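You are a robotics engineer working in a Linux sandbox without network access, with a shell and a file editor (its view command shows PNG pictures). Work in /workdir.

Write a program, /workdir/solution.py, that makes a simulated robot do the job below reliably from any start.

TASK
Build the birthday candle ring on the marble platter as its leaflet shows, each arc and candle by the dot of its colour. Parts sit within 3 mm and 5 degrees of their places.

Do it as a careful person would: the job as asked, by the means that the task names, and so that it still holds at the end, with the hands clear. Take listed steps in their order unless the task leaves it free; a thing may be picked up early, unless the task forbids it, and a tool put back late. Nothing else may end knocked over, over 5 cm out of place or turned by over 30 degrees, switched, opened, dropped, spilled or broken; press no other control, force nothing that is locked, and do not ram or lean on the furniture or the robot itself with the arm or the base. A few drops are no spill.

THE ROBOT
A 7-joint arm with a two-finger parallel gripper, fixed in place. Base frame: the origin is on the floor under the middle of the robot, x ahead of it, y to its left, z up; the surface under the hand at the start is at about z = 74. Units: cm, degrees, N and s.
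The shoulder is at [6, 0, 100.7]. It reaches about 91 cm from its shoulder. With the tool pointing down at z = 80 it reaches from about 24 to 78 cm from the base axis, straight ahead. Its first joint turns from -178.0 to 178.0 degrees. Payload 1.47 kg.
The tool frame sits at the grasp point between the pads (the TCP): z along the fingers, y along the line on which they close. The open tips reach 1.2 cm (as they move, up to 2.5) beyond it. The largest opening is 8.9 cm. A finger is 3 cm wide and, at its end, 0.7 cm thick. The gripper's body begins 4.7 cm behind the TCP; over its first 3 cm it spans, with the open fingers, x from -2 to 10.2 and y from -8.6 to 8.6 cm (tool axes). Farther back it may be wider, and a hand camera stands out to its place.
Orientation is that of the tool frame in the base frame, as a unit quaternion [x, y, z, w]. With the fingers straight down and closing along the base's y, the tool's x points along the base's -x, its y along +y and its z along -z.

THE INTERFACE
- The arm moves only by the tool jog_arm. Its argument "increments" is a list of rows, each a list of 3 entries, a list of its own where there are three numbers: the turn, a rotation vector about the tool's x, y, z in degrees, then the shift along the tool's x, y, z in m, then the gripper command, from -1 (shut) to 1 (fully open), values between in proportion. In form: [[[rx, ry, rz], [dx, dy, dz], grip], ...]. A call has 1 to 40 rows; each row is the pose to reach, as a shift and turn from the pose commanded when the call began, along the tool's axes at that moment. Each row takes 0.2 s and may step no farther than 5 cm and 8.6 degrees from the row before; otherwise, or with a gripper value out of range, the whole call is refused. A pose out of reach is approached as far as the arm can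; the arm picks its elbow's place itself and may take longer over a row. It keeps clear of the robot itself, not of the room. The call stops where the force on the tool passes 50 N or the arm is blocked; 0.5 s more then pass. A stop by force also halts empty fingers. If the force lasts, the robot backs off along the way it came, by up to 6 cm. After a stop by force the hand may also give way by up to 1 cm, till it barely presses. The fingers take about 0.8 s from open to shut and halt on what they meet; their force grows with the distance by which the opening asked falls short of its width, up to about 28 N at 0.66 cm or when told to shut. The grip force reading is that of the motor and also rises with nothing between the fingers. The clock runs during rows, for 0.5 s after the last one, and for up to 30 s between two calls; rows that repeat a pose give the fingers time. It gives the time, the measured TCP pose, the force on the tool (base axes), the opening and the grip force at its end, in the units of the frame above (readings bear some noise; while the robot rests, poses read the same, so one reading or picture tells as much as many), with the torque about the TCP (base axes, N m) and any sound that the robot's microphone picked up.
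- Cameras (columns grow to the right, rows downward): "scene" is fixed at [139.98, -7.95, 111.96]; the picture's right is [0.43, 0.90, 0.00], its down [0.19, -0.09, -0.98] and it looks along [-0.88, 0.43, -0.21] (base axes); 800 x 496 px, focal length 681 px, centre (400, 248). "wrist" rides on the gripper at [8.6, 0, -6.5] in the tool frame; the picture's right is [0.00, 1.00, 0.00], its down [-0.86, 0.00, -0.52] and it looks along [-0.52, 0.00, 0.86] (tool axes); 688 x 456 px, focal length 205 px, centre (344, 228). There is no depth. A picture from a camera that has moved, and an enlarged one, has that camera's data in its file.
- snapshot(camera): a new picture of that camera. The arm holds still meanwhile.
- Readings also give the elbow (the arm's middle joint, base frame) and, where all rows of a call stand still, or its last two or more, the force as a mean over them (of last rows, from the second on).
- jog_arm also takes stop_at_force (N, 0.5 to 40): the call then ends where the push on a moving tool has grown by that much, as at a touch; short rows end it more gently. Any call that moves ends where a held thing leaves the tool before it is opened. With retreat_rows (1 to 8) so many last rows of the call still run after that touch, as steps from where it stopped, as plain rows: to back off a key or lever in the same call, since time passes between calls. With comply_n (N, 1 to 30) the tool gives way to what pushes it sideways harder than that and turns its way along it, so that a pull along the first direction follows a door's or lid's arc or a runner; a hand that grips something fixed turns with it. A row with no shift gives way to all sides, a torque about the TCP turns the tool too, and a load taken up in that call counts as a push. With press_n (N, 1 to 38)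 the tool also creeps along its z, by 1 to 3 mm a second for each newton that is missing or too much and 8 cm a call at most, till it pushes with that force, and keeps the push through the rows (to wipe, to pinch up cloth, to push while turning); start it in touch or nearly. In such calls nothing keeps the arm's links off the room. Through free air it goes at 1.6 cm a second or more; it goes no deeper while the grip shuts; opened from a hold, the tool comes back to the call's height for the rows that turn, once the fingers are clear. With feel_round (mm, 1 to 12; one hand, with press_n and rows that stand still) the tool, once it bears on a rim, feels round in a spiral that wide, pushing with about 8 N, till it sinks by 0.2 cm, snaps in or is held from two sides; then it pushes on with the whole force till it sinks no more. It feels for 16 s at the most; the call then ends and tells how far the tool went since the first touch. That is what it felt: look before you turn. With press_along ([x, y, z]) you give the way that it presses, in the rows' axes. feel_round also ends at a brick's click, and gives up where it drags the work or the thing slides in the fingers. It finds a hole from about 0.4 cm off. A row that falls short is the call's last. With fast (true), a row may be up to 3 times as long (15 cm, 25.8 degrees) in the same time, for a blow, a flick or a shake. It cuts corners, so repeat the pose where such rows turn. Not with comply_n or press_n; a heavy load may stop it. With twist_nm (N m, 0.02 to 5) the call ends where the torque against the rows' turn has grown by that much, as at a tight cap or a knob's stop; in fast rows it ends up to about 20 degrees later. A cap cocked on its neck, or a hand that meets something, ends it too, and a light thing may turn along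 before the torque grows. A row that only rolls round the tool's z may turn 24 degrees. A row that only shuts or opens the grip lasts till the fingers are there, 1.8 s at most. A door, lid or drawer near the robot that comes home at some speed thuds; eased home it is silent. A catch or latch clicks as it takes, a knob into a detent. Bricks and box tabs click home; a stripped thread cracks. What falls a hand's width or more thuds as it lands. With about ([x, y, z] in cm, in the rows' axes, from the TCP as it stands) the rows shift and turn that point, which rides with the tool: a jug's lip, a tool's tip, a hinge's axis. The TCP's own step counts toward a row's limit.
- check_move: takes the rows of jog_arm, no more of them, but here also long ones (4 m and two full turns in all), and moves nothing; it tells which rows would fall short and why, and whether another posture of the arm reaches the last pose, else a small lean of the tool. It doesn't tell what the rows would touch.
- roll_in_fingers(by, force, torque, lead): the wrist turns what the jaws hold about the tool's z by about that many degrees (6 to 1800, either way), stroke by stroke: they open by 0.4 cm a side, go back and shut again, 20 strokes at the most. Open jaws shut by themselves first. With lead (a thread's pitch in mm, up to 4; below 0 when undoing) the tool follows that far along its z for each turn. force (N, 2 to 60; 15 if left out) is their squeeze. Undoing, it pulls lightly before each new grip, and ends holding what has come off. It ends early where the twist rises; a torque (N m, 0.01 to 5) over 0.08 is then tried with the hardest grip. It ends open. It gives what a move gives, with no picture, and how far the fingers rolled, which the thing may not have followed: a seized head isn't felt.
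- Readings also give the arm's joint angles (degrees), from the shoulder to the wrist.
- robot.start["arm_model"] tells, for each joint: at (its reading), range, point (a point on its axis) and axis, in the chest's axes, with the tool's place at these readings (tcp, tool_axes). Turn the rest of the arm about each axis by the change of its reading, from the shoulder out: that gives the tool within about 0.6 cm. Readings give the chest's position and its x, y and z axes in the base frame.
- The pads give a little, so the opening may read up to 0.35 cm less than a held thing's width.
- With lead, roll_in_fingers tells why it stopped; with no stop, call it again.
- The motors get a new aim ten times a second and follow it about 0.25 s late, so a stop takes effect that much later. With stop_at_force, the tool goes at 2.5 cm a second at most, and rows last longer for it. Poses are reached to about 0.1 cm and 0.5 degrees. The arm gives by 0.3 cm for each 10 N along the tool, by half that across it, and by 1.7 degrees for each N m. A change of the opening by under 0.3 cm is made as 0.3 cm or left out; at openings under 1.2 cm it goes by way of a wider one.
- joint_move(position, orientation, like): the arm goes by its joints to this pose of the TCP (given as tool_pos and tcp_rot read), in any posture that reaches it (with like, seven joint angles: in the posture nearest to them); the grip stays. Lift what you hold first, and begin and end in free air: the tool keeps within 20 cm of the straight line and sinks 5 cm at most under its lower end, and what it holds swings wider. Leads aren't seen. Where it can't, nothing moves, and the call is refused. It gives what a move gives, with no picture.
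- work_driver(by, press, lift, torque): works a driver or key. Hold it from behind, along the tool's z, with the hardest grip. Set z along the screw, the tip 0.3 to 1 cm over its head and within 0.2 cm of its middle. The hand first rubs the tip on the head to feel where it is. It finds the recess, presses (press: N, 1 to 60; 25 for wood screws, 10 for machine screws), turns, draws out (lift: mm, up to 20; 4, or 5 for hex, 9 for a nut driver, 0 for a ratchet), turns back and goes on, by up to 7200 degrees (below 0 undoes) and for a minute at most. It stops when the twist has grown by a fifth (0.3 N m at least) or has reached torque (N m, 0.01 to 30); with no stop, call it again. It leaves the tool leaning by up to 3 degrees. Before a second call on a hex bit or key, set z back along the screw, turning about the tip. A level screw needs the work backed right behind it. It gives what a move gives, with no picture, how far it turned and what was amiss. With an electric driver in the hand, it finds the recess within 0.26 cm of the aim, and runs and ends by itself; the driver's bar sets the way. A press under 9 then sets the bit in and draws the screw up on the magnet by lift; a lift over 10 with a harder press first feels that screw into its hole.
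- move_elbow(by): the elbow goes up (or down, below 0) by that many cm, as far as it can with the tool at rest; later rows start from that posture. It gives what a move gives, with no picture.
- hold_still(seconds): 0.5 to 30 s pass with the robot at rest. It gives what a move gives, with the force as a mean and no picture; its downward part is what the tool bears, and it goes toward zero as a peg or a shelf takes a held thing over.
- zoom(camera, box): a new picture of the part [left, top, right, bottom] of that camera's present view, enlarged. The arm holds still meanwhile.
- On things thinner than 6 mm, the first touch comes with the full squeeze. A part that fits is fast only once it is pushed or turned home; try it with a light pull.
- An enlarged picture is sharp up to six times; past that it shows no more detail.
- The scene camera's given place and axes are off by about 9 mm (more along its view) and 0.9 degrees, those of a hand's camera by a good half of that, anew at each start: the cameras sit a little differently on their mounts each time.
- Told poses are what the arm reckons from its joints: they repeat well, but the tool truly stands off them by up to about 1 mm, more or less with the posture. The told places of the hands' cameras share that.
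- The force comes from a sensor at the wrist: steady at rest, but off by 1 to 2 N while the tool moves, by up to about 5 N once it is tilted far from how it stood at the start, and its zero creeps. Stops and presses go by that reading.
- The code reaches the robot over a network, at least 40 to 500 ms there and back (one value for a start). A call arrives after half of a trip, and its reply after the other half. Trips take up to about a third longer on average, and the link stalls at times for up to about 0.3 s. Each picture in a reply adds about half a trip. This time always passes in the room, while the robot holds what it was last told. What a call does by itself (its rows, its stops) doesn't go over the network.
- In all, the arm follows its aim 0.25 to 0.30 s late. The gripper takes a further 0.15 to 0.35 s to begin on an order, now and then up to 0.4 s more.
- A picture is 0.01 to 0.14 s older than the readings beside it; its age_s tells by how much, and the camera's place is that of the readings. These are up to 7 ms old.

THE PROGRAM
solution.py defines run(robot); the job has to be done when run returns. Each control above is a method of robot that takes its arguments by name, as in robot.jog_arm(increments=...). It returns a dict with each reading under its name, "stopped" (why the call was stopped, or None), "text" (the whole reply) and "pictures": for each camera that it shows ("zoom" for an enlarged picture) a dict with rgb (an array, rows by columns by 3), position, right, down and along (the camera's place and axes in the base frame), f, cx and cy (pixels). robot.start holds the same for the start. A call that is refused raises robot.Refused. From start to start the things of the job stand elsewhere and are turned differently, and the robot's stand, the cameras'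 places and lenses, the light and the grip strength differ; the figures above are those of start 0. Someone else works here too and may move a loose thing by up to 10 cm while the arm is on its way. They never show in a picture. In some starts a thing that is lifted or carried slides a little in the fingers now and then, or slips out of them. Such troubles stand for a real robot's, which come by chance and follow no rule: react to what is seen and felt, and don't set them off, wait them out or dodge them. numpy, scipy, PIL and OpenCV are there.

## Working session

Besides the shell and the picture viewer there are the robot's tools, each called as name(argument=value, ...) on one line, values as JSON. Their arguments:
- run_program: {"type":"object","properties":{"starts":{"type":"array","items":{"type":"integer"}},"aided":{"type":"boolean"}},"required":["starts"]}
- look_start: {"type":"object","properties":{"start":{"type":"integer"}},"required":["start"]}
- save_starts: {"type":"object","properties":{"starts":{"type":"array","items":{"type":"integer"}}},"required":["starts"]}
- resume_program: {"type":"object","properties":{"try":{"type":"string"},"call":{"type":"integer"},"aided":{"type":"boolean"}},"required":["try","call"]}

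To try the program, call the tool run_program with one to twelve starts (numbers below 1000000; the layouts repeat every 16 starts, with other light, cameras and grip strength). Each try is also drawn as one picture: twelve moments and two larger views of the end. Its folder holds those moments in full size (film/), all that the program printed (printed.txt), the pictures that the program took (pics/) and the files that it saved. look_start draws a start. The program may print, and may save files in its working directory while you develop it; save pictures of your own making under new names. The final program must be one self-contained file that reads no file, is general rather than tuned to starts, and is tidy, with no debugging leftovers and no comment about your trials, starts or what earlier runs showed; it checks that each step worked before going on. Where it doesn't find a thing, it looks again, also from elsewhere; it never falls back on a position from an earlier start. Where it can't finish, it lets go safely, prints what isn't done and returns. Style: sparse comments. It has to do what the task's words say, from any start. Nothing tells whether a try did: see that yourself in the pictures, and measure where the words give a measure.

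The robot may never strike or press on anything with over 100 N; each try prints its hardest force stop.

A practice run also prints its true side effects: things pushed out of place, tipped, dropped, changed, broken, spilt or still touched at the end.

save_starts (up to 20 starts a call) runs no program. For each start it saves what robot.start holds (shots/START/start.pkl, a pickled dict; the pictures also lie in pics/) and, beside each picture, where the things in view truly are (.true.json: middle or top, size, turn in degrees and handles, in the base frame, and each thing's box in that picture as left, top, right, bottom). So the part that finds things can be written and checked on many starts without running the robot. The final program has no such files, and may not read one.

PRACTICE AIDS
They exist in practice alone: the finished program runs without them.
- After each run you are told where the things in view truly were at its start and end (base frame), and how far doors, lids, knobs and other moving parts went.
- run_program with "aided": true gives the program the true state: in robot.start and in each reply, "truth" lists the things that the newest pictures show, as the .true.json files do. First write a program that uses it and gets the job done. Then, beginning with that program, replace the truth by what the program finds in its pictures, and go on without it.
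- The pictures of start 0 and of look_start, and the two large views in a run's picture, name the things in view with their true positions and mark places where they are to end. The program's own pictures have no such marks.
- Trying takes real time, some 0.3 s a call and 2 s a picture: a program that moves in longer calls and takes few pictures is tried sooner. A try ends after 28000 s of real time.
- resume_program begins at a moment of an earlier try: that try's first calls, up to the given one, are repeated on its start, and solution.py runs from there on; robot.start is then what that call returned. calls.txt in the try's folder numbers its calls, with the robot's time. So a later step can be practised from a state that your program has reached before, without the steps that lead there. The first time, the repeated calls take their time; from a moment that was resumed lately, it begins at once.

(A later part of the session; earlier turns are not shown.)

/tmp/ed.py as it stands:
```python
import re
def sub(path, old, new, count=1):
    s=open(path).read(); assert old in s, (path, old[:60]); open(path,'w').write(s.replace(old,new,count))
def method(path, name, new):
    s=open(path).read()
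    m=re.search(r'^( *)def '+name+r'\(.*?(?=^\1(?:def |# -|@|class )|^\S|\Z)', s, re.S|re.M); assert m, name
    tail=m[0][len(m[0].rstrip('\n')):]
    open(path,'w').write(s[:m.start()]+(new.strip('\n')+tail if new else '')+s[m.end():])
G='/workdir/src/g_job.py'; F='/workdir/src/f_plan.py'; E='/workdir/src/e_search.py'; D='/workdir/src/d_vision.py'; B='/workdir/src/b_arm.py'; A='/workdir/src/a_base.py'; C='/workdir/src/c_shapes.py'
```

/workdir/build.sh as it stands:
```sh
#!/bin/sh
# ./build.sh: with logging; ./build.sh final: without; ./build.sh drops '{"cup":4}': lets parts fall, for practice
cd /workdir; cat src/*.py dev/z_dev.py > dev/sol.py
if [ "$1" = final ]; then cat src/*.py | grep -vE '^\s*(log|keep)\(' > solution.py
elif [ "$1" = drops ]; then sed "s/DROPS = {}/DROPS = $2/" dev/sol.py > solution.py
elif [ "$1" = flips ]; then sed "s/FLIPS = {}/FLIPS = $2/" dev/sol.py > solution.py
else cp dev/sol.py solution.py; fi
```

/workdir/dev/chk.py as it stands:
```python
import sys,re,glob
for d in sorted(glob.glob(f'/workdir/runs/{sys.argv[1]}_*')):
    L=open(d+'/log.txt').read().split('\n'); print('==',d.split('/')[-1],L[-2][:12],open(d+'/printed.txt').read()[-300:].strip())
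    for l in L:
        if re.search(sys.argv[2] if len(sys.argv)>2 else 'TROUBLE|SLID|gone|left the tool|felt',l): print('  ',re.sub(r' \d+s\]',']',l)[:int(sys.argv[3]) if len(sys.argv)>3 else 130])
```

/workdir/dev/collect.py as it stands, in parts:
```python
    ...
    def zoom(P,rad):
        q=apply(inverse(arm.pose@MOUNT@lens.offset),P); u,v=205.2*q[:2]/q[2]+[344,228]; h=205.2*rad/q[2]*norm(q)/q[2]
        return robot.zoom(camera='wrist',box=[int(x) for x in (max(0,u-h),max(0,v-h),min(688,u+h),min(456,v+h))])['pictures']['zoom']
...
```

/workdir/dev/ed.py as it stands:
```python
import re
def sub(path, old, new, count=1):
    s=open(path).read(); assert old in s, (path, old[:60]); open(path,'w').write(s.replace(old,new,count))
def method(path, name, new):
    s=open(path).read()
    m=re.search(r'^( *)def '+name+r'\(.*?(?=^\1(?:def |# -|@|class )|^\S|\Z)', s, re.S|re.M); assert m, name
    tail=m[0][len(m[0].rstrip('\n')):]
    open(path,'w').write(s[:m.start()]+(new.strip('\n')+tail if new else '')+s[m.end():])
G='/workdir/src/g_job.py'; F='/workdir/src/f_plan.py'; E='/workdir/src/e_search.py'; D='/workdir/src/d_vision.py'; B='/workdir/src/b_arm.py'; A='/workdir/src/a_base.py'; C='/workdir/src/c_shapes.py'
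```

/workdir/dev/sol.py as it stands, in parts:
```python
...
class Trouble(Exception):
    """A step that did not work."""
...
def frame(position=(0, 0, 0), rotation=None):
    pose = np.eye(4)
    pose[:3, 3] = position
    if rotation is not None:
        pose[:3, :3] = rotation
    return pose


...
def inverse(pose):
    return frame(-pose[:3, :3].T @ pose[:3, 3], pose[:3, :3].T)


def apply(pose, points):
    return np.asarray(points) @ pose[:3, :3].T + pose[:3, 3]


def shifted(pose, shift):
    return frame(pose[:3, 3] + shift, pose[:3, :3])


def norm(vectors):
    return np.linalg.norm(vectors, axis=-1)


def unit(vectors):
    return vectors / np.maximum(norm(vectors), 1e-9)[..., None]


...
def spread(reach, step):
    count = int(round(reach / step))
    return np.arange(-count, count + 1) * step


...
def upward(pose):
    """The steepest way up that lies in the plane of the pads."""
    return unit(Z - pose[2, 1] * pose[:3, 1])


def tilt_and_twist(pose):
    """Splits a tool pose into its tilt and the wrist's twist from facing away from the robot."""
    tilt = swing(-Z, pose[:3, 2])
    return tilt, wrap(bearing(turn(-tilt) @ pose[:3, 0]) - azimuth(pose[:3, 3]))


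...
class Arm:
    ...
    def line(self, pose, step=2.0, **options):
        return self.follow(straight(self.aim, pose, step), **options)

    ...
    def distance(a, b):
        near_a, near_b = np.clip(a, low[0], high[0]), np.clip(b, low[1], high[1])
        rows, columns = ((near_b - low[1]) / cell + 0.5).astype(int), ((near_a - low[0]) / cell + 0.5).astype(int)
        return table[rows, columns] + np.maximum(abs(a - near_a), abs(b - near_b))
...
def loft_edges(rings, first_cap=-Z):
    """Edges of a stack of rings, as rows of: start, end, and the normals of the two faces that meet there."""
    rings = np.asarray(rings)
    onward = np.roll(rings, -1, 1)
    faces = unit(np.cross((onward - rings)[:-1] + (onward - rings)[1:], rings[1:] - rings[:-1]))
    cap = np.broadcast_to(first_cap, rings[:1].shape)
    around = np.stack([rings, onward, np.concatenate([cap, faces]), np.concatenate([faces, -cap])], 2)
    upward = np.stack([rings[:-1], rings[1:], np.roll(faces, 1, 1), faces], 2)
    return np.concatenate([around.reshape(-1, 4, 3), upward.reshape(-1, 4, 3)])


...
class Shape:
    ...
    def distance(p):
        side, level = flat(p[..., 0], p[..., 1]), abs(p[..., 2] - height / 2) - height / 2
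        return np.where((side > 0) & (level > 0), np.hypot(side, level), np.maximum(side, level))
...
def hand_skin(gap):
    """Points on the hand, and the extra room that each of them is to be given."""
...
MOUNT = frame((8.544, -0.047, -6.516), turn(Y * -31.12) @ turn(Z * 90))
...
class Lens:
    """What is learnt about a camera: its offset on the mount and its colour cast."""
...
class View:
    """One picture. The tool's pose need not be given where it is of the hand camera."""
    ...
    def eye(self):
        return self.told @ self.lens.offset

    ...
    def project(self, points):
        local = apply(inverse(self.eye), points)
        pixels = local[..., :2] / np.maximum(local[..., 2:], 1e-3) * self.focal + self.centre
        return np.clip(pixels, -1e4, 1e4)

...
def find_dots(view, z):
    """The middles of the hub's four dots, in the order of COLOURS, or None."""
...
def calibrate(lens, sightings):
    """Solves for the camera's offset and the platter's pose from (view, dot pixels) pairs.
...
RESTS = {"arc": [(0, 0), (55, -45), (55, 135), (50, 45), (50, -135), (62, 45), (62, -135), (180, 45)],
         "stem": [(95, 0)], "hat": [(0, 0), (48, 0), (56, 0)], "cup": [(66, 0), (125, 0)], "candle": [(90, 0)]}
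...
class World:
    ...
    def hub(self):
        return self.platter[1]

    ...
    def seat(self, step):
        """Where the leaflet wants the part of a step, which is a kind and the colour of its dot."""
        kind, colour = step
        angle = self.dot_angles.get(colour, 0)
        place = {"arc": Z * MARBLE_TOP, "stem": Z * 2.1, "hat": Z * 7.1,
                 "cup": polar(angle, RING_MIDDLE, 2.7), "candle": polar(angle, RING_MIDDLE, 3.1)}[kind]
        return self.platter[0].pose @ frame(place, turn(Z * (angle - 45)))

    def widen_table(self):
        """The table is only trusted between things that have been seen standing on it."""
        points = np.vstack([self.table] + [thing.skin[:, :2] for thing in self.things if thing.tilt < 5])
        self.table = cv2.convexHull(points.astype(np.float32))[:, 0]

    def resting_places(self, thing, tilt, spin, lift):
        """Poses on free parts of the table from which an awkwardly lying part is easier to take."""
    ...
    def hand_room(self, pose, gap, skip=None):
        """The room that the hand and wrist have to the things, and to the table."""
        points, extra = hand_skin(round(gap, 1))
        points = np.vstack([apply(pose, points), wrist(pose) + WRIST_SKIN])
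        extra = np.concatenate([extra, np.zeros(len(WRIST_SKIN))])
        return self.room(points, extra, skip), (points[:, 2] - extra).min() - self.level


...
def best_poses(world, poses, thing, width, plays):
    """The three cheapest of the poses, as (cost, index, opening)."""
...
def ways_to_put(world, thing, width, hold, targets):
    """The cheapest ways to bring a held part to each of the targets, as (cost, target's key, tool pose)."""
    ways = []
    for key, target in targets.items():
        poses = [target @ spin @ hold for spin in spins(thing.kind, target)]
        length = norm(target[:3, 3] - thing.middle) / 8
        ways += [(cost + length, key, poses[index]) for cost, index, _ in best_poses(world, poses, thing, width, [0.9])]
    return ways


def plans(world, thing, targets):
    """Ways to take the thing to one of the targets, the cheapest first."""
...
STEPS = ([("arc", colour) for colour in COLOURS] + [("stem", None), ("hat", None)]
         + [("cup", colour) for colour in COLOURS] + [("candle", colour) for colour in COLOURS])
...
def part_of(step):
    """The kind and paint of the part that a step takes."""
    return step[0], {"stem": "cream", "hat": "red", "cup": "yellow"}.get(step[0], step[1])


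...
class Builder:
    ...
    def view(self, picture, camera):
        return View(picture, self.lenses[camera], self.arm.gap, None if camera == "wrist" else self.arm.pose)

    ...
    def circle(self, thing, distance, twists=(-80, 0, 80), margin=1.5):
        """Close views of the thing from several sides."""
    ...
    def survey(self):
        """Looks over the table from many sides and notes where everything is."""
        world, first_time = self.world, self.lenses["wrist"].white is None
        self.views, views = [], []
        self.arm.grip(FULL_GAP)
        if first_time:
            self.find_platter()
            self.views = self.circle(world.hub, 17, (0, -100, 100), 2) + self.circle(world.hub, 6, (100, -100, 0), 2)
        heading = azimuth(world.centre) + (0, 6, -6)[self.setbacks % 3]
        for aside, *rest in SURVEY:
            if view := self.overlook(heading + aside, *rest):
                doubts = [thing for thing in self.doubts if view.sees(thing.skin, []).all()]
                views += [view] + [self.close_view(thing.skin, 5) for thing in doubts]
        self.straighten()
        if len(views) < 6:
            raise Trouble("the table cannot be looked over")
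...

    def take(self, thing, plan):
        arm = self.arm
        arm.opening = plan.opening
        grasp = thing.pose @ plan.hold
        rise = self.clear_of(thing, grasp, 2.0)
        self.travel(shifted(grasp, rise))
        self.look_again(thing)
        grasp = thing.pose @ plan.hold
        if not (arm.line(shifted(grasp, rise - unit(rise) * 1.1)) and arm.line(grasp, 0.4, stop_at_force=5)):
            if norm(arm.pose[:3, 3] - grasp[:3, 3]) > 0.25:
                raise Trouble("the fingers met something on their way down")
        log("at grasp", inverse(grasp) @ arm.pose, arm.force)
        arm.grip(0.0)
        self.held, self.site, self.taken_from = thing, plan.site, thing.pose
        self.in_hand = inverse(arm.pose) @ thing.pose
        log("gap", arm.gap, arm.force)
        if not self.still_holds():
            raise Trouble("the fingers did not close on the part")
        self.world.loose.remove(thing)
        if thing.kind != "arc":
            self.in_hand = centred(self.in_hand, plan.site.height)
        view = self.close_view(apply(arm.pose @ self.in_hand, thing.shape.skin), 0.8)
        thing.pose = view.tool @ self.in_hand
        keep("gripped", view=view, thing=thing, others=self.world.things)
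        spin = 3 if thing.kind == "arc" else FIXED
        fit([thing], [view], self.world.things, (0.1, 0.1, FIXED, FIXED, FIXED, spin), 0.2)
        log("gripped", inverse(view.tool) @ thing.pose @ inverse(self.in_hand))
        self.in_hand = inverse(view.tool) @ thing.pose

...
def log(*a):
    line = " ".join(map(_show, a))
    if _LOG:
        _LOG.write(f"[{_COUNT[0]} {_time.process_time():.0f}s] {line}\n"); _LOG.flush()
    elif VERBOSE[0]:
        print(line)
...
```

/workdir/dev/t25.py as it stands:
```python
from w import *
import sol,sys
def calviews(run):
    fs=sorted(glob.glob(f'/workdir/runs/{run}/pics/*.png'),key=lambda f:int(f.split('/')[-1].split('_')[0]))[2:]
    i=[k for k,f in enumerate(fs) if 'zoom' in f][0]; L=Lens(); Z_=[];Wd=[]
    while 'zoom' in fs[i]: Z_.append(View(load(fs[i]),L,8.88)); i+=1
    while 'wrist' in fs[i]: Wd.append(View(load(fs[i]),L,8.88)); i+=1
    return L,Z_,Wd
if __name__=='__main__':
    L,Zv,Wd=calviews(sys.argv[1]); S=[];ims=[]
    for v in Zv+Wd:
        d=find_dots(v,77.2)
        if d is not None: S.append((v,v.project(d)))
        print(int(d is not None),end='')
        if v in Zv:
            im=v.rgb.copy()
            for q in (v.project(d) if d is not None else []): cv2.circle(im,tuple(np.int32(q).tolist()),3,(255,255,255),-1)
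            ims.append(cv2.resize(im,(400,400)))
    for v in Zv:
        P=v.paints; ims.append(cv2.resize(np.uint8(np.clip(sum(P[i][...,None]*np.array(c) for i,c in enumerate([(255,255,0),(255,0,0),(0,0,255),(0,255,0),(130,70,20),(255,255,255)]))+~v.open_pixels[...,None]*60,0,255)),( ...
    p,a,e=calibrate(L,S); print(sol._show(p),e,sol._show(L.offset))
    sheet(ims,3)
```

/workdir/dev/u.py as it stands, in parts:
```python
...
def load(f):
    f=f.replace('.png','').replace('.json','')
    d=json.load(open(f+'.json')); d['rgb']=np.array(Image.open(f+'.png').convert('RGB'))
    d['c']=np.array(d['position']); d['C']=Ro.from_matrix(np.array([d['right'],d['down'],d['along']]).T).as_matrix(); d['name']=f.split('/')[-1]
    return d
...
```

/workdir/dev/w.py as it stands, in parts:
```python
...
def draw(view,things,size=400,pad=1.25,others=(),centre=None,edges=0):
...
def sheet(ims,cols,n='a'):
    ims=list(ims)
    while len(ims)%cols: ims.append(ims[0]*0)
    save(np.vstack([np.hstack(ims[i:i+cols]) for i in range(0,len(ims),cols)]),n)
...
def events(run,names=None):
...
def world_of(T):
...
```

```bash
cd /workdir/dev && python3 - <<'E'
from ed import *
sub(G,"""        grasp = thing.pose @ plan.hold
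        if not (arm.line(shifted(grasp, rise - unit(rise) * 1.1)) and arm.line(grasp, 0.4, stop_at_force=5)):
            if norm(arm.pose[:3, 3] - grasp[:3, 3]) > 0.25:
                raise Trouble("the fingers met something on their way down")
        log("at grasp", inverse(grasp) @ arm.pose, arm.force)
""","""        self.reach_down(thing, plan, rise - unit(rise) * 1.1)
""")
sub(G,"""    def take(self, thing, plan):
""",'''    def reach_down(self, thing, plan, rise):
        """Lowers the open fingers round the part. In a narrow gap they try its middle, then a little to each side."""
        arm, seen, play = self.arm, thing.pose @ plan.hold, (plan.opening - plan.site.width) / 2

        def room(aside):
            return min(self.world.hand_room(seen @ frame(Y * aside), plan.opening, thing)[0], play - abs(aside))

        for aside in max(spread(0.12, 0.02), key=room) + np.array([0, 0.1, -0.1]) if play < 0.35 else [0]:
            grasp = seen @ frame(Y * aside)
            if arm.line(shifted(grasp, rise)):
                arm.line(grasp, 0.4, stop_at_force=5)
            log("at grasp", inverse(grasp) @ arm.pose, aside, room(aside), arm.force)
            if norm(arm.pose[:3, 3] - grasp[:3, 3]) < 0.25:
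                thing.pose = grasp @ inverse(plan.hold)
                return
        raise Trouble("the fingers met something on their way down")

    def take(self, thing, plan):
''')
sub(C,"""    upward = np.stack([rings[:-1], rings[1:], np.roll(faces, 1, 1), faces], 2)
    return np.concatenate([around.reshape(-1, 4, 3), upward.reshape(-1, 4, 3)])""","""    between = np.stack([rings[:-1], rings[1:], np.roll(faces, 1, 1), faces], 2)
    return np.concatenate([around.reshape(-1, 4, 3), between.reshape(-1, 4, 3)])""")
sub(F,"return self.platter[0].pose @ frame(place","return self.hub.pose @ frame(place")
E
cd .. && ./build.sh && python3 -c "import solution" && python3 - <<'E'
import glob,re,numpy as np
M=[np.linalg.norm(eval(m)) for d in glob.glob('/workdir/runs/02*/log.txt') for m in re.findall(r'at grasp (\[.*?\])',open(d).read())]
print(len(M),np.percentile(M,(50,99,100)))
E
```

```text
356 [0.0591608  0.14111513 0.20904545]
```

```bash
cd /workdir/dev && python3 - <<'E'
from ed import *
sub(G,"""            if arm.line(shifted(grasp, rise)):
                arm.line(grasp, 0.4, stop_at_force=5)
""","""            arrived = arm.line(shifted(grasp, rise)) and arm.line(grasp, 0.4, stop_at_force=5)
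""")
sub(G,"            if norm(arm.pose[:3, 3] - grasp[:3, 3]) < 0.25:","            if arrived or norm(arm.pose[:3, 3] - grasp[:3, 3]) < 0.25:")
sub(G,"""        for aside in max(spread(0.12, 0.02), key=room) + np.array([0, 0.1, -0.1]) if play < 0.35 else [0]:
""","""        asides = max(spread(0.12, 0.02), key=room) + np.array([0, 0.1, -0.1]) if play < 0.35 else [0]
        for aside in asides:
""")
E
cd .. && ./build.sh && python3 -c "import solution"
```

```text
(no output)
```

run_program(starts=[66,82,98,62,78,79])

```text
start 66: the program ran to its end; ended at 679 s after 522 calls; force stops 0; side effects: none; picture: runs/026_start66/film.png
truly, at the start (base frame, cm): round marble platter middle [29.6, 50.2, 75.7], turned 2.0 degrees; red wooden arc middle [4.1, 48.1, 75.0], turned 53.0 degrees; brass candle cup middle [48.9, 27.8, 75.4], turned 78.0 degrees; red candle middle [50.3, 38.3, 80.0], turned 0.0 degrees; yellow wooden arc middle [6.2, 32.3, 75.0], turned 45.0 degrees; brass candle cup middle [36.3, 35.3, 75.4], turned -39.0 degrees; yellow candle middle [50.3, 47.5, 80.0], turned 0.0 degrees; green wooden arc middle [5.9, 55.7, 75.0], turned 45.0 degrees; brass candle cup middle [44.5, 57.3, 75.4], turned -47.0 degrees; green candle middle [50.3, 33.7, 80.0], turned 0.0 degrees; blue wooden arc middle [6.5, 37.5, 75.0], turned 46.0 degrees; brass candle cup middle [37.9, 28.4, 75.4], turned -39.0 degrees; blue candle middle [50.3, 42.9, 80.0], turned 0.0 degrees; toadstool stem middle [52.6, 59.9, 76.9], turned 17.0 degrees; toadstool hat middle [23.2, 33.2, 75.2], turned -172.0 degrees; candle rack middle [47.5, 43.0, 75.0], turned 0.0 degrees
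truly, at the end (base frame, cm): round marble platter middle [29.6, 50.2, 75.7], turned 2.0 degrees; red wooden arc middle [33.7, 55.3, 77.0], turned 2.0 degrees; brass candle cup middle [35.2, 45.0, 78.0], turned 22.0 degrees; red candle middle [34.9, 55.9, 82.5], turned 23.0 degrees; yellow wooden arc middle [24.5, 54.4, 77.0], turned 92.0 degrees; brass candle cup middle [24.3, 44.7, 78.0], turned -20.0 degrees; yellow candle middle [24.0, 55.6, 82.5], turned 31.0 degrees; green wooden arc middle [25.5, 45.3, 77.0], turned -179.0 degrees; brass candle cup middle [34.9, 55.9, 78.0], turned -81.0 degrees; green candle middle [24.3, 44.8, 82.5], turned 22.0 degrees; blue wooden arc middle [34.6, 46.1, 77.0], turned -88.0 degrees; brass candle cup middle [23.9, 55.6, 78.0], turned 9.0 degrees; blue candle middle [35.3, 45.0, 82.5], turned 26.0 degrees; toadstool stem middle [29.5, 50.3, 79.0], turned 11.0 degrees; toadstool hat middle [29.6, 50.3, 82.3], turned -169.0 degrees; candle rack middle [47.5, 43.0, 75.0], turned 0.0 degrees

start 82: the program ran to its end; ended at 695 s after 524 calls; force stops 0; side effects: none; picture: runs/026_start82/film.png
truly, at the start (base frame, cm): round marble platter middle [29.6, 50.2, 75.7], turned 2.0 degrees; red wooden arc middle [4.1, 48.1, 75.0], turned 53.0 degrees; brass candle cup middle [48.9, 27.8, 75.4], turned 78.0 degrees; red candle middle [50.3, 38.3, 80.0], turned 0.0 degrees; yellow wooden arc middle [6.2, 32.3, 75.0], turned 45.0 degrees; brass candle cup middle [36.3, 35.3, 75.4], turned -39.0 degrees; yellow candle middle [50.3, 47.5, 80.0], turned 0.0 degrees; green wooden arc middle [5.9, 55.7, 75.0], turned 45.0 degrees; brass candle cup middle [44.5, 57.3, 75.4], turned -47.0 degrees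; green candle middle [50.3, 33.7, 80.0], turned 0.0 degrees; blue wooden arc middle [6.5, 37.5, 75.0], turned 46.0 degrees; brass candle cup middle [37.9, 28.4, 75.4], turned -39.0 degrees; blue candle middle [50.3, 42.9, 80.0], turned 0.0 degrees; toadstool stem middle [52.6, 59.9, 76.9], turned 17.0 degrees; toadstool hat middle [23.2, 33.2, 75.2], turned -172.0 degrees; candle rack middle [47.5, 43.0, 75.0], turned 0.0 degrees
truly, at the end (base frame, cm): round marble platter middle [29.6, 50.2, 75.7], turned 2.0 degrees; red wooden arc middle [33.7, 55.3, 77.0], turned 2.0 degrees; brass candle cup middle [35.3, 45.0, 78.0], turned 25.0 degrees; red candle middle [35.0, 55.9, 82.5], turned 28.0 degrees; yellow wooden arc middle [24.5, 54.3, 77.0], turned 92.0 degrees; brass candle cup middle [24.3, 44.6, 78.0], turned -26.0 degrees; yellow candle middle [23.9, 55.6, 82.5], turned 31.0 degrees; green wooden arc middle [25.5, 45.2, 77.0], turned -178.0 degrees; brass candle cup middle [34.9, 55.9, 78.0], turned -71.0 degrees; green candle middle [24.3, 44.6, 82.5], turned 33.0 degrees; blue wooden arc middle [34.7, 46.1, 77.0], turned -88.0 degrees; brass candle cup middle [23.9, 55.5, 78.0], turned -7.0 degrees; blue candle middle [35.3, 45.0, 82.5], turned 4.0 degrees; toadstool stem middle [29.6, 50.3, 79.0], turned 25.0 degrees; toadstool hat middle [29.6, 50.3, 82.3], turned -164.0 degrees; candle rack middle [47.5, 43.0, 75.0], turned 0.0 degrees

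start 98: the program ran to its end; ended at 648 s after 526 calls; force stops 0; side effects: none; picture: runs/026_start98/film.png
truly, at the start (base frame, cm): round marble platter middle [29.6, 50.2, 75.7], turned 2.0 degrees; red wooden arc middle [4.1, 48.1, 75.0], turned 53.0 degrees; brass candle cup middle [48.9, 27.8, 75.4], turned 78.0 degrees; red candle middle [50.3, 38.3, 80.0], turned 0.0 degrees; yellow wooden arc middle [6.2, 32.3, 75.0], turned 45.0 degrees; brass candle cup middle [36.3, 35.3, 75.4], turned -39.0 degrees; yellow candle middle [50.3, 47.5, 80.0], turned 0.0 degrees; green wooden arc middle [5.9, 55.7, 75.0], turned 45.0 degrees; brass candle cup middle [44.5, 57.3, 75.4], turned -47.0 degrees; green candle middle [50.3, 33.7, 80.0], turned 0.0 degrees; blue wooden arc middle [6.5, 37.5, 75.0], turned 46.0 degrees; brass candle cup middle [37.9, 28.4, 75.4], turned -39.0 degrees; blue candle middle [50.3, 42.9, 80.0], turned 0.0 degrees; toadstool stem middle [52.6, 59.9, 76.9], turned 17.0 degrees; toadstool hat middle [23.2, 33.2, 75.2], turned -172.0 degrees
truly, at the end (base frame, cm): round marble platter middle [29.6, 50.2, 75.7], turned 2.0 degrees; red wooden arc middle [33.6, 55.3, 77.0], turned 2.0 degrees; brass candle cup middle [35.2, 45.0, 78.0], turned 23.0 degrees; red candle middle [34.9, 55.9, 82.5], turned 16.0 degrees; yellow wooden arc middle [24.5, 54.3, 77.0], turned 92.0 degrees; brass candle cup middle [24.4, 44.6, 78.0], turned -22.0 degrees; yellow candle middle [23.9, 55.6, 82.5], turned 27.0 degrees; green wooden arc middle [25.5, 45.2, 77.0], turned -179.0 degrees; brass candle cup middle [34.9, 55.9, 78.0], turned -80.0 degrees; green candle middle [24.4, 44.7, 82.5], turned 30.0 degrees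; blue wooden arc middle [34.6, 46.1, 77.0], turned -88.0 degrees; brass candle cup middle [23.9, 55.6, 78.0], turned 5.0 degrees; blue candle middle [35.2, 45.1, 82.5], turned 26.0 degrees; toadstool stem middle [29.6, 50.2, 79.0], turned 18.0 degrees; toadstool hat middle [29.6, 50.2, 82.3], turned -168.0 degrees; candle rack middle [47.5, 43.0, 75.0], turned 0.0 degrees

start 62: the program ran to its end; ended at 724 s after 604 calls; force stops 0; side effects: none; picture: runs/026_start62/film.png
truly, at the start (base frame, cm): round marble platter middle [28.2, 49.5, 75.7], turned -10.0 degrees; red wooden arc middle [5.9, 47.8, 75.0], turned 33.0 degrees; brass candle cup middle [16.3, 28.4, 75.4], turned -17.0 degrees; red candle middle [50.3, 38.3, 80.0], turned 0.0 degrees; yellow wooden arc middle [4.8, 32.2, 75.0], turned 41.0 degrees; brass candle cup middle [51.1, 59.0, 75.4], turned 17.0 degrees; yellow candle middle [50.3, 47.5, 80.0], turned 0.0 degrees; green wooden arc middle [3.2, 56.2, 75.0], turned 25.0 degrees; brass candle cup middle [45.1, 25.8, 75.4], turned 80.0 degrees; green candle middle [50.3, 33.7, 80.0], turned 0.0 degrees; blue wooden arc middle [4.9, 38.3, 75.0], turned 41.0 degrees; brass candle cup middle [24.6, 33.1, 75.4], turned 169.0 degrees; blue candle middle [50.3, 42.9, 80.0], turned 0.0 degrees; toadstool stem middle [56.4, 35.6, 76.9], turned -82.0 degrees; toadstool hat middle [33.3, 29.1, 75.2], turned 153.0 degrees
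truly, at the end (base frame, cm): round marble platter middle [29.0, 57.7, 75.7], turned -11.0 degrees; red wooden arc middle [34.2, 61.8, 77.0], turned -11.0 degrees; brass candle cup middle [24.8, 64.2, 78.0], turned -15.0 degrees; red candle middle [35.6, 62.2, 82.5], turned 22.0 degrees; yellow wooden arc middle [25.0, 62.9, 77.0], turned 79.0 degrees; brass candle cup middle [35.5, 62.1, 78.0], turned 26.0 degrees; yellow candle middle [24.8, 64.3, 82.5], turned 28.0 degrees; green wooden arc middle [24.0, 53.8, 77.0], turned 169.0 degrees; brass candle cup middle [33.4, 51.5, 78.0], turned 63.0 degrees; green candle middle [22.8, 53.6, 82.5], turned 6.0 degrees; blue wooden arc middle [33.1, 52.7, 77.0], turned -101.0 degrees; brass candle cup middle [22.7, 53.6, 78.0], turned -178.0 degrees; blue candle middle [33.4, 51.5, 82.5], turned 19.0 degrees; toadstool stem middle [29.0, 57.8, 79.0], turned 171.0 degrees; toadstool hat middle [29.1, 57.9, 82.3], turned 167.0 degrees; candle rack middle [47.5, 43.0, 75.0], turned 0.0 degrees

start 78: the program ran to its end; ended at 874 s after 656 calls; force stops 0; side effects: none; picture: runs/026_start78/film.png
truly, at the start (base frame, cm): round marble platter middle [28.2, 49.5, 75.7], turned -10.0 degrees; red wooden arc middle [5.9, 47.8, 75.0], turned 33.0 degrees; brass candle cup middle [16.3, 28.4, 75.4], turned -17.0 degrees; red candle middle [50.3, 38.3, 80.0], turned 0.0 degrees; yellow wooden arc middle [4.8, 32.2, 75.0], turned 41.0 degrees; brass candle cup middle [51.1, 59.0, 75.4], turned 17.0 degrees; yellow candle middle [50.3, 47.5, 80.0], turned 0.0 degrees; green wooden arc middle [3.2, 56.2, 75.0], turned 25.0 degrees; brass candle cup middle [45.1, 25.8, 75.4], turned 80.0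 degrees; green candle middle [50.3, 33.7, 80.0], turned 0.0 degrees; blue wooden arc middle [4.9, 38.3, 75.0], turned 41.0 degrees; brass candle cup middle [24.6, 33.1, 75.4], turned 169.0 degrees; blue candle middle [50.3, 42.9, 80.0], turned 0.0 degrees; toadstool stem middle [56.4, 35.6, 76.9], turned -82.0 degrees; toadstool hat middle [33.3, 29.1, 75.2], turned 153.0 degrees; candle rack middle [47.5, 43.0, 75.0], turned 0.0 degrees
truly, at the end (base frame, cm): round marble platter middle [28.2, 49.5, 75.7], turned -10.0 degrees; red wooden arc middle [33.2, 53.7, 77.0], turned -10.0 degrees; brass candle cup middle [23.7, 55.9, 78.0], turned -2.0 degrees; red candle middle [34.5, 54.1, 82.5], turned 22.0 degrees; yellow wooden arc middle [24.1, 54.6, 77.0], turned 80.0 degrees; brass candle cup middle [34.4, 54.0, 78.0], turned 11.0 degrees; yellow candle middle [23.7, 56.0, 82.5], turned 21.0 degrees; green wooden arc middle [23.1, 45.4, 77.0], turned 170.0 degrees; brass candle cup middle [32.6, 43.3, 78.0], turned 56.0 degrees; green candle middle [21.8, 45.2, 82.5], turned 16.0 degrees; blue wooden arc middle [32.3, 44.5, 77.0], turned -99.0 degrees; brass candle cup middle [21.8, 45.1, 78.0], turned 179.0 degrees; blue candle middle [32.6, 43.4, 82.5], turned 6.0 degrees; toadstool stem middle [28.2, 49.6, 79.0], turned 175.0 degrees; toadstool hat middle [28.2, 49.6, 82.3], turned 164.0 degrees; candle rack middle [47.5, 43.0, 75.0], turned 0.0 degrees

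start 79: the program ran to its end; ended at 1139 s after 731 calls; force stops 0; side effects: none; picture: runs/026_start79/film.png
truly, at the start (base frame, cm): round marble platter middle [37.5, 47.5, 75.7], turned 0.0 degrees; red wooden arc middle [13.8, 48.5, 75.0], turned 60.0 degrees; brass candle cup middle [65.5, 28.6, 75.4], turned 26.0 degrees; red candle middle [60.3, 38.3, 80.0], turned 0.0 degrees; yellow wooden arc middle [14.8, 32.1, 75.0], turned 44.0 degrees; brass candle cup middle [49.7, 56.7, 75.3], turned 42.0 degrees; yellow candle middle [60.3, 47.5, 80.0], turned 0.0 degrees; green wooden arc middle [15.9, 56.7, 75.0], turned 54.0 degrees; brass candle cup middle [40.8, 28.9, 75.4], turned -109.0 degrees; green candle middle [60.3, 33.7, 80.0], turned 0.0 degrees; blue wooden arc middle [13.8, 37.8, 75.0], turned 45.0 degrees; brass candle cup middle [59.1, 63.0, 75.4], turned -32.0 degrees; blue candle middle [60.3, 42.9, 80.0], turned 0.0 degrees; toadstool stem middle [66.4, 43.8, 76.9], turned -1.0 degrees; toadstool hat middle [29.1, 32.4, 75.2], turned 4.0 degrees; candle rack middle [57.5, 43.0, 75.0], turned 0.0 degrees
truly, at the end (base frame, cm): round marble platter middle [35.6, 56.5, 75.7], turned -2.0 degrees; red wooden arc middle [40.1, 61.3, 77.0], turned -2.0 degrees; brass candle cup middle [30.0, 51.3, 78.0], turned -3.0 degrees; red candle middle [41.4, 61.8, 82.5], turned -15.0 degrees; yellow wooden arc middle [30.9, 60.9, 77.0], turned 88.0 degrees; brass candle cup middle [40.9, 50.9, 78.0], turned 9.0 degrees; yellow candle middle [30.4, 62.1, 82.5], turned 22.0 degrees; green wooden arc middle [31.2, 51.8, 77.0], turned 178.0 degrees; brass candle cup middle [30.4, 62.1, 78.0], turned -73.0 degrees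; green candle middle [30.0, 51.3, 82.5], turned -9.0 degrees; blue wooden arc middle [40.3, 52.1, 77.0], turned -92.0 degrees; brass candle cup middle [41.3, 61.8, 78.0], turned -29.0 degrees; blue candle middle [40.9, 50.9, 82.5], turned -3.0 degrees; toadstool stem middle [35.7, 56.6, 79.0], turned 30.0 degrees; toadstool hat middle [35.7, 56.6, 82.3], turned 12.0 degrees; candle rack middle [57.5, 43.0, 75.0], turned 0.0 degrees
```

```bash
cd /workdir && python3 dev/chk.py 026 'TROUBLE|gone' 110 | cut -c1-112; for d in runs/026_*; do grep -m1 'at grasp' $d/log.txt | cut -d' ' -f5-7; done; grep -h calibrated runs/026_start62/log.txt runs/026_start79/log.txt | cut -c1-125; cd dev; python3 - <<'E'
from w import *
for r in ('021_start28','026_start62','026_start79'):
    fs=sorted(glob.glob(f'/workdir/runs/{r}/pics/0*zoom.png'))[:6]; o=[]
    for f in fs:
        v=View(load(f),Lens(),8.88); d=find_dots(v,77.2)
        o.append(f"{apply(v.tool,hand_skin(8.9)[0])[:,2].min()-77.4:.1f}:{np.round(d.mean(0)[:2]).astype(int) if d is not None else '-'}")
    print(r,*o)
E
```

```text
== 026_start62 [604 44s] me 
   [83] TROUBLE [] the views of the platter do not agree
== 026_start66 [522 45s] me 
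== 026_start78 [656 68s] me 
   [147] TROUBLE [('arc', 'blue')] the fingers met something on their way down
   [372] TROUBLE [('cup', 'yellow')] stopped in row 9: the held thing left the tool; the commanded pose is now t
== 026_start79 [731 91s] me 
   [83] TROUBLE [] the views of the platter do not agree
   [389] TROUBLE [('cup', 'yellow')] the part does not go into its seat
== 026_start82 [524 47s] me 
== 026_start98 [526 49s] me 
[-0.01,-0.02,0.01]r[-0.0,-0.1,-0.1] 0.00 0.20
[-0.01,-0.03,-0.01]r[0.1,-0.3,0.1] 0.12 0.08
[0.02,0.08,0.05]r[-0.0,-0.3,0.1] 0.04 0.25
[0.01,0.02,-0.03]r[-0.1,0.2,-0.3] 0.08 0.13
[-0.02,0.08,0.03]r[-0.0,0.1,-0.1] 0.04 -0.01
[-0.0,0.05,0.01]r[-0.0,0.3,-0.1] 0.06 -0.01
[83 1s] calibrated [28.07,49.61,87.38]r[0.0,0.0,122.6] [0.44,0.36,0.37,1.62,1.85,0.52,3.27,2.88,2.39,1.02,5.11] [-1.37,6.44,-
[164 2s] calibrated [28.99,57.73,73.96]r[0.0,0.0,124.1] [0.01,0.01,0.01,0.01,0.01,0.01,0.04,0.05,0.06,0.04,0.02,0.02,0.06,0.0
[83 2s] calibrated [37.41,47.51,85.95]r[0.0,0.0,130.7] [0.35,0.25,0.3,2.92,4.95,1.14,4.36,5.61,5.2,0.94,6.91] [-2.13,5.41,-9.
[166 3s] calibrated [35.62,56.47,73.95]r[0.0,0.0,132.5] [0.02,0.01,0.01,0.03,0.01,0.01,0.05,0.03,0.04,0.04,0.01,0.04,0.04,0.0
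021_start28 14.7:[28 46] 14.8:[28 45] 14.9:[28 46] 3.9:[28 50] 3.9:[28 50] 3.9:-
026_start62 15.0:[28 49] 15.0:[28 49] 15.0:[28 50] 4.0:- 4.0:- 4.0:-
026_start79 14.9:[37 47] 14.9:[37 48] 15.0:[38 47] 3.9:- 4.0:- 4.0:-
```

```bash
cd /workdir/dev && export OMP_NUM_THREADS=1 OPENBLAS_NUM_THREADS=1 && cat > t35.py <<'E'
from t25 import *
R=[]
for r in sorted(glob.glob('/workdir/runs/02[1236]_*')):
    r=r.split('/')[-1]
    if r[-2:] in('28','62','79'): continue
    L,Zv,Wd=calviews(r); S=[]
    for i,v in enumerate(Zv+Wd):
        d=find_dots(v,77.2)
        if d is not None: S.append((v,v.project(d),3<=i<len(Zv)))
    calibrate(L,[s[:2] for s in S]); a=MOUNT@L.offset; L.offset=np.eye(4)
    calibrate(L,[s[:2] for s in S if not s[2]]); b=MOUNT@L.offset
    R.append(apply(b@inverse(a),[0,0,2.5])-[0,0,2.5])
R=np.array(R); print(len(R),'mean',R.mean(0),'sd',R.std(0),'max',abs(R).max(0))
E
python3 t35.py; cd ..; f() { sed 's/ [0-9]*s\]/]/; s/the force on the tool changed.*got//' | cut -c1-135; }; grep -B4 'met something' runs/026_start78/log.txt | f; grep 'found <blue arc' runs/026_start78/log.txt | f; echo; awk -F'[][ ]' '$2>=340 && $2<=389' runs/026_start79/log.txt | grep -E 'PLAN|look|gap|gripped|hold|pushed|felt|examined' | f
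```

```text
27 mean [ 0.004 -0.002  0.003] sd [0.014 0.007 0.016] max [0.042 0.014 0.044]
[142] joints [74,1,15,144,-1,35,-75] [6.32,5.78,129.9] [6.9,39.1,81.57]
[144] look <blue arc [4.95,31.71,73.93] t0.0 b41> 0.86 [0.04,-0.05,-0.0]
[147] STOP stopped in row 8:  [-0.1,-0.2,0.9]
[147] at grasp [-0.08,0.07,-0.5]r[-0.1,0.1,0.2] 0 0.75 [-0.1,-0.2,0.9]
[147] TROUBLE [('arc', 'blue')] the fingers met something on their way down
[83] found <blue arc [4.91,31.77,73.93] t0.0 b41> 0.89 0
[192] found <blue arc [0.13,29.93,73.93] t0.0 b41> 0.93 0

[344] examined 0.88 <yellow cup [50.8,56.07,74.62] t65.1 b149> 0.48 <yellow cup [48.58,57.49,75.37] t104.8 b-33>
[346] PLAN <yellow cup [50.8,56.07,74.71] t65.1 b149> ('cup', 'yellow') 35.88 3.60 [11.0,96.0] [54.0,-23.0]
[350] look <yellow cup [50.74,56.11,74.7] t64.9 b149> 0.93 [-0.06,0.03,-0.01]
[354] gap 3.20 [0.16,0.67,0.37]
[356] gripped [0.02,0.01,-0.0]r[0.0,-0.0,0.0]
[364] hold 3.17 0 0.87 1.08 [-0.15,0.02,-0.01]r[-0.0,1.4,0.8] SLID
[366] pushed [0.04,0.05,0.8] [0.0,0.0,1.0]
[367] pushed [0.0,0.0,0.81] [-0.3,-0.5,1.6]
[368] felt [-0.16,-0.03,0.82] [0.26,0.0,7.54] [-0.1, -5.5, 9.1] [-0.2, -0.06, 0.0]
[374] hold 3.17 0 0.80 1.00 [-0.26,0.01,-0.11]r[-0.0,7.8,0.4] SLID
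[376] pushed [-0.07,-0.04,0.83] [-0.1,-0.1,1.0]
[377] pushed [-0.08,-0.01,0.85] [-0.3,0.0,0.8]
[378] felt [-0.18,-0.16,0.86] [0.39,-0.22,7.65] [0.8, -4.5, 10.2] [-0.09, -0.17, -0.01]
[384] hold 3.17 0 0.61 0.73 [-0.36,0.01,-0.11]r[-0.0,10.4,0.4] SLID
[386] pushed [0.11,-0.07,0.84] [-0.6,0.7,1.3]
[387] pushed [0.12,0.06,0.81] [0.0,0.1,1.4]
[388] felt [-0.01,-0.01,0.85] [0.21,0.27,7.79] [1.4, -4.0, 9.0] [-0.15, -0.06, 0.0]
```

```bash
cd /workdir/dev && export OMP_NUM_THREADS=1 OPENBLAS_NUM_THREADS=1 && python3 - <<'E'
from ed import *
sub(G,"self.circle(world.hub, 17, (0, -100, 100), 2) + self.circle(world.hub, 6, (100, -100, 0), 2)","self.circle(world.hub, 17, (0, -100, 100), 2)")
E
cd .. && ./build.sh && f() { sed 's/ [0-9]*s\]/]/' | cut -c1-125; }; awk -F'[][ ]' '$2>=390 && $2<=500' runs/026_start79/log.txt | grep -E 'PLAN|gap|pushed|felt' | head -4 | f; echo; grep -hE 'PLAN <yellow cup .* t[5-9][0-9]' runs/02*/log.txt | f | cut -d'>' -f2; cd dev; cat > t36.py <<'E'
from w import *
ims=[]
for e in events('026_start79',['hold']):
    if e.call in (364,384):
        W=world_of(e.others); t=e.thing; seat=W.seat(('cup','yellow')); put=shifted(e.view.tool,seat[:3,3]-t.pose[:3,3])
        P,_=hand_skin(3.2); P=apply(put,P)
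        print(e.call,[(x.kind,round(float(x.distance(P).min()),2)) for x in W.things if x.distance(P).min()<1.5],W.hand_room(put,4.1))
        ims+=[draw(e.view,[t],330,1.6),draw(e.side,[t],330,4)]
sheet(ims,4)
E
python3 t36.py
```

```text
[457] PLAN <yellow cup [50.04,55.9,74.7] t65.1 b83> ('cup', 'blue') 12.36 2.50 [14.0,24.0] [66.0,-7.0]
[465] gap 1.55 [-0.17,0.9,0.4]
[476] pushed [0.06,0.05,0.08] [-2.0,-1.0,6.8]
[485] PLAN <yellow cup [59.11,62.93,73.95] t0.0 b54> ('cup', 'red') 8.40 3.10 [30.0,5.0] [30.0,-3.0]

 ('cup', 'blue') 9.12 3.10 [26.0,55.0] [36.0,-46.0]
 ('cup', 'red') 9.43 3.10 [11.0,95.0] [54.0,84.0]
 ('cup', 'blue') 9.13 3.10 [26.0,55.0] [36.0,-43.0]
 ('cup', 'red') 9.57 3.10 [11.0,95.0] [54.0,85.0]
 ('cup', 'blue') 8.17 3.10 [35.0,40.0] [30.0,-13.0]
 ('cup', 'green') 19.78 3.10 [57.0,0.0] [6.0,1.0]
 ('cup', 'yellow') 35.88 3.60 [11.0,96.0] [54.0,-23.0]
 ('cup', 'blue') 12.36 2.50 [14.0,24.0] [66.0,-7.0]
364 [('marble', 1.17), ('hub', -0.03), ('dot', 0.38), ('arc', -0.52), ('hat', 0.77)] (np.float64(-0.1214599609375), np.float64(3.1969886408383132))
384 [('marble', 1.17), ('hub', 0.1), ('dot', 0.46), ('arc', -0.55), ('hat', 0.8)] (np.float64(-0.14951721056515055), np.float64(3.22259865052267))
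```

View /workdir/v/a.png

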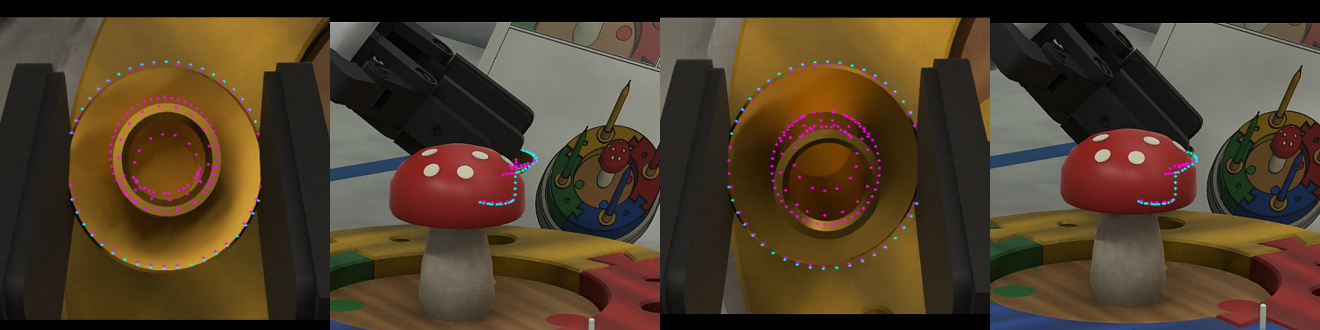

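```bash
cd /workdir/dev && export OMP_NUM_THREADS=1 OPENBLAS_NUM_THREADS=1 && python3 - <<'E'
from ed import *
sub(F,"""        ways += [(cost + length, key, poses[index]) for cost, index, _ in best_poses(world, poses, thing, width, [0.9])]
""","""        ways += [(cost + length, key, poses[index]) for cost, index, _ in best_poses(world, poses, thing, width, [0.9])
                 if world.hand_room(poses[index], width, thing)[0] > -0.05]
""")
E
cd .. && ./build.sh && cd dev && sed -n 60,70p w.py && cat > t37.py <<'E'
from w import *
def short(t,P): return f"{P[0].cost:.1f} w{P[0].site.width} {P[0].target} {norm(tilt_and_twist(t.pose@P[0].hold)[0]):.0f}/{norm(tilt_and_twist(P[0].put)[0]):.0f}" if P else '--'
for r in ('026_start79',):
  for e in events(r,['look']):
    t=e.thing; W=world_of(e.others+[t]); W.widen_table()
    seats={s:W.seat(s) for s in STEPS if part_of(s)==(t.kind,t.paint) and s not in W.seated}
    P=plans(W,t,seats); print(e.call,t.kind,round(t.tilt),short(t,P))
    if not P:
        for rest in RESTS[t.kind]: print('   rest',rest,short(t,plans(W,t,W.resting_places(t,*rest,0))))
E
python3 t37.py
```

```text
    if not P: return '--'
    p=P[0]; a,b=[tilt_and_twist(x) for x in (t.pose@p.hold,p.put)]
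    return f'{p.cost:.0f}(w{p.site.width} {norm(a[0]):.0f},{norm(b[0]):.0f})'
173 arc 0 11.6 w4.39 ('arc', 'yellow') 0/0
201 arc 0 7.8 w4.39 ('arc', 'red') 0/0
226 arc 0 7.7 w4.39 ('arc', 'blue') 0/0
254 arc 0 5.7 w4.39 ('arc', 'green') 0/0
281 stem 0 13.6 w2.75 ('stem', None) 12/12
308 hat 0 5.2 w4.98 ('hat', None) 0/0
350 cup 65 --
   rest (66, 0) 11.5 w3.2 0 14/6
   rest (125, 0) 14.5 w3.2 0 14/59
461 cup 65 12.4 w1.6 ('cup', 'blue') 14/66
489 cup 0 8.4 w1.6 ('cup', 'red') 30/30
517 cup 0 8.8 w1.6 ('cup', 'green') 0/0
545 cup 0 6.4 w1.6 ('cup', 'yellow') 0/0
574 candle 1 6.3 w1.2 ('candle', 'yellow') 7/6
602 candle 0 5.8 w1.2 ('candle', 'red') 6/6
630 candle 0 4.2 w1.2 ('candle', 'blue') 6/6
658 candle 1 5.9 w1.2 ('candle', 'green') 1/0
```

run_program(starts=[28,62,79])

```text
start 28: the program ran to its end; ended at 595 s after 509 calls; force stops 0; side effects: none; picture: runs/027_start28/film.png
truly, at the start (base frame, cm): round marble platter middle [28.2, 45.5, 75.7], turned 0.0 degrees; red wooden arc middle [6.0, 47.9, 75.0], turned 42.0 degrees; brass candle cup middle [46.6, 70.1, 75.4], turned -134.0 degrees; red candle middle [50.3, 38.3, 80.0], turned 0.0 degrees; yellow wooden arc middle [6.2, 32.3, 75.0], turned 45.0 degrees; brass candle cup middle [55.5, 38.6, 75.4], turned -142.0 degrees; yellow candle middle [50.3, 47.5, 80.0], turned 0.0 degrees; green wooden arc middle [3.0, 55.9, 75.0], turned 39.0 degrees; brass candle cup middle [35.9, 61.9, 75.4], turned 160.0 degrees; green candle middle [50.3, 33.7, 80.0], turned 0.0 degrees; blue wooden arc middle [2.8, 39.1, 75.0], turned 30.0 degrees; brass candle cup middle [54.4, 50.5, 75.4], turned -113.0 degrees; blue candle middle [50.3, 42.9, 80.0], turned 0.0 degrees; toadstool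 stem middle [36.2, 29.0, 76.9], turned -57.0 degrees; toadstool hat middle [28.1, 30.1, 75.2], turned 102.0 degrees
truly, at the end (base frame, cm): round marble platter middle [28.2, 45.5, 75.7], turned 0.0 degrees; red wooden arc middle [32.5, 50.5, 77.0], turned 0.0 degrees; brass candle cup middle [33.7, 51.0, 78.0], turned -83.0 degrees; red candle middle [33.7, 51.1, 82.5], turned 2.0 degrees; yellow wooden arc middle [23.3, 49.9, 77.0], turned 90.0 degrees; brass candle cup middle [22.7, 40.3, 78.0], turned 113.0 degrees; yellow candle middle [22.7, 51.2, 82.5], turned 27.0 degrees; green wooden arc middle [23.9, 40.7, 77.0], turned 179.0 degrees; brass candle cup middle [22.8, 51.1, 78.0], turned -159.0 degrees; green candle middle [22.7, 40.3, 82.5], turned 36.0 degrees; blue wooden arc middle [33.1, 41.3, 77.0], turned -90.0 degrees; brass candle cup middle [33.6, 40.1, 78.0], turned 135.0 degrees; blue candle middle [33.6, 40.1, 82.5], turned 16.0 degrees; toadstool stem middle [28.2, 45.6, 79.0], turned -34.0 degrees; toadstool hat middle [28.2, 45.7, 82.3], turned 116.0 degrees; candle rack middle [47.5, 43.0, 75.0], turned 0.0 degrees

start 62: the program ran to its end; ended at 696 s after 565 calls; force stops 0; side effects: none; picture: runs/027_start62/film.png
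truly, at the start (base frame, cm): round marble platter middle [28.2, 49.5, 75.7], turned -10.0 degrees; red wooden arc middle [5.9, 47.8, 75.0], turned 33.0 degrees; brass candle cup middle [16.3, 28.4, 75.4], turned -17.0 degrees; red candle middle [50.3, 38.3, 80.0], turned 0.0 degrees; yellow wooden arc middle [4.8, 32.2, 75.0], turned 41.0 degrees; brass candle cup middle [51.1, 59.0, 75.4], turned 17.0 degrees; yellow candle middle [50.3, 47.5, 80.0], turned 0.0 degrees; green wooden arc middle [3.2, 56.2, 75.0], turned 25.0 degrees; brass candle cup middle [45.1, 25.8, 75.4], turned 80.0 degrees; green candle middle [50.3, 33.7, 80.0], turned 0.0 degrees; blue wooden arc middle [4.9, 38.3, 75.0], turned 41.0 degrees; brass candle cup middle [24.6, 33.1, 75.4], turned 169.0 degrees; blue candle middle [50.3, 42.9, 80.0], turned 0.0 degrees; toadstool stem middle [56.4, 35.6, 76.9], turned -82.0 degrees; toadstool hat middle [33.3, 29.1, 75.2], turned 153.0 degrees
truly, at the end (base frame, cm): round marble platter middle [28.2, 49.5, 75.7], turned -10.0 degrees; red wooden arc middle [33.2, 53.6, 77.0], turned -10.0 degrees; brass candle cup middle [23.8, 55.9, 78.0], turned -11.0 degrees; red candle middle [34.5, 54.0, 82.5], turned 14.0 degrees; yellow wooden arc middle [24.1, 54.6, 77.0], turned 80.0 degrees; brass candle cup middle [34.5, 54.0, 78.0], turned 11.0 degrees; yellow candle middle [23.8, 55.9, 82.5], turned 27.0 degrees; green wooden arc middle [23.2, 45.5, 77.0], turned 170.0 degrees; brass candle cup middle [32.6, 43.2, 78.0], turned 60.0 degrees; green candle middle [21.9, 45.2, 82.5], turned 33.0 degrees; blue wooden arc middle [32.2, 44.5, 77.0], turned -100.0 degrees; brass candle cup middle [21.9, 45.2, 78.0], turned 170.0 degrees; blue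 candle middle [32.6, 43.2, 82.5], turned 6.0 degrees; toadstool stem middle [28.1, 49.5, 79.0], turned -54.0 degrees; toadstool hat middle [28.1, 49.6, 82.3], turned 169.0 degrees; candle rack middle [47.5, 43.0, 75.0], turned 0.0 degrees

start 79: the program ran to its end; ended at 769 s after 524 calls; force stops 0; side effects: none; picture: runs/027_start79/film.png
truly, at the start (base frame, cm): round marble platter middle [37.5, 47.5, 75.7], turned 0.0 degrees; red wooden arc middle [13.8, 48.5, 75.0], turned 60.0 degrees; brass candle cup middle [65.5, 28.6, 75.4], turned 26.0 degrees; red candle middle [60.3, 38.3, 80.0], turned 0.0 degrees; yellow wooden arc middle [14.8, 32.1, 75.0], turned 44.0 degrees; brass candle cup middle [49.7, 56.7, 75.3], turned 42.0 degrees; yellow candle middle [60.3, 47.5, 80.0], turned 0.0 degrees; green wooden arc middle [15.9, 56.7, 75.0], turned 54.0 degrees; brass candle cup middle [40.8, 28.9, 75.4], turned -109.0 degrees; green candle middle [60.3, 33.7, 80.0], turned 0.0 degrees; blue wooden arc middle [13.8, 37.8, 75.0], turned 45.0 degrees; brass candle cup middle [59.1, 63.0, 75.4], turned -32.0 degrees; blue candle middle [60.3, 42.9, 80.0], turned 0.0 degrees; toadstool stem middle [66.4, 43.8, 76.9], turned -1.0 degrees; toadstool hat middle [29.1, 32.4, 75.2], turned 4.0 degrees; candle rack middle [57.5, 43.0, 75.0], turned 0.0 degrees
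truly, at the end (base frame, cm): round marble platter middle [37.5, 47.5, 75.7], turned 0.0 degrees; red wooden arc middle [41.8, 52.4, 77.0], turned 0.0 degrees; brass candle cup middle [32.0, 42.1, 78.0], turned -9.0 degrees; red candle middle [43.1, 53.0, 82.5], turned 18.0 degrees; yellow wooden arc middle [32.6, 51.8, 77.0], turned 90.0 degrees; brass candle cup middle [43.1, 53.0, 78.0], turned 12.0 degrees; yellow candle middle [32.1, 53.1, 82.5], turned 24.0 degrees; green wooden arc middle [33.2, 42.7, 77.0], turned 180.0 degrees; brass candle cup middle [32.0, 53.1, 78.0], turned -74.0 degrees; green candle middle [32.1, 42.1, 82.5], turned 7.0 degrees; blue wooden arc middle [42.4, 43.3, 77.0], turned -90.0 degrees; brass candle cup middle [43.0, 42.1, 78.0], turned -29.0 degrees; blue candle middle [43.0, 42.1, 82.5], turned 13.0 degrees; toadstool stem middle [37.5, 47.6, 79.0], turned -131.0 degrees; toadstool hat middle [37.5, 47.6, 82.3], turned 17.0 degrees; candle rack middle [57.5, 43.0, 75.0], turned 0.0 degrees
```

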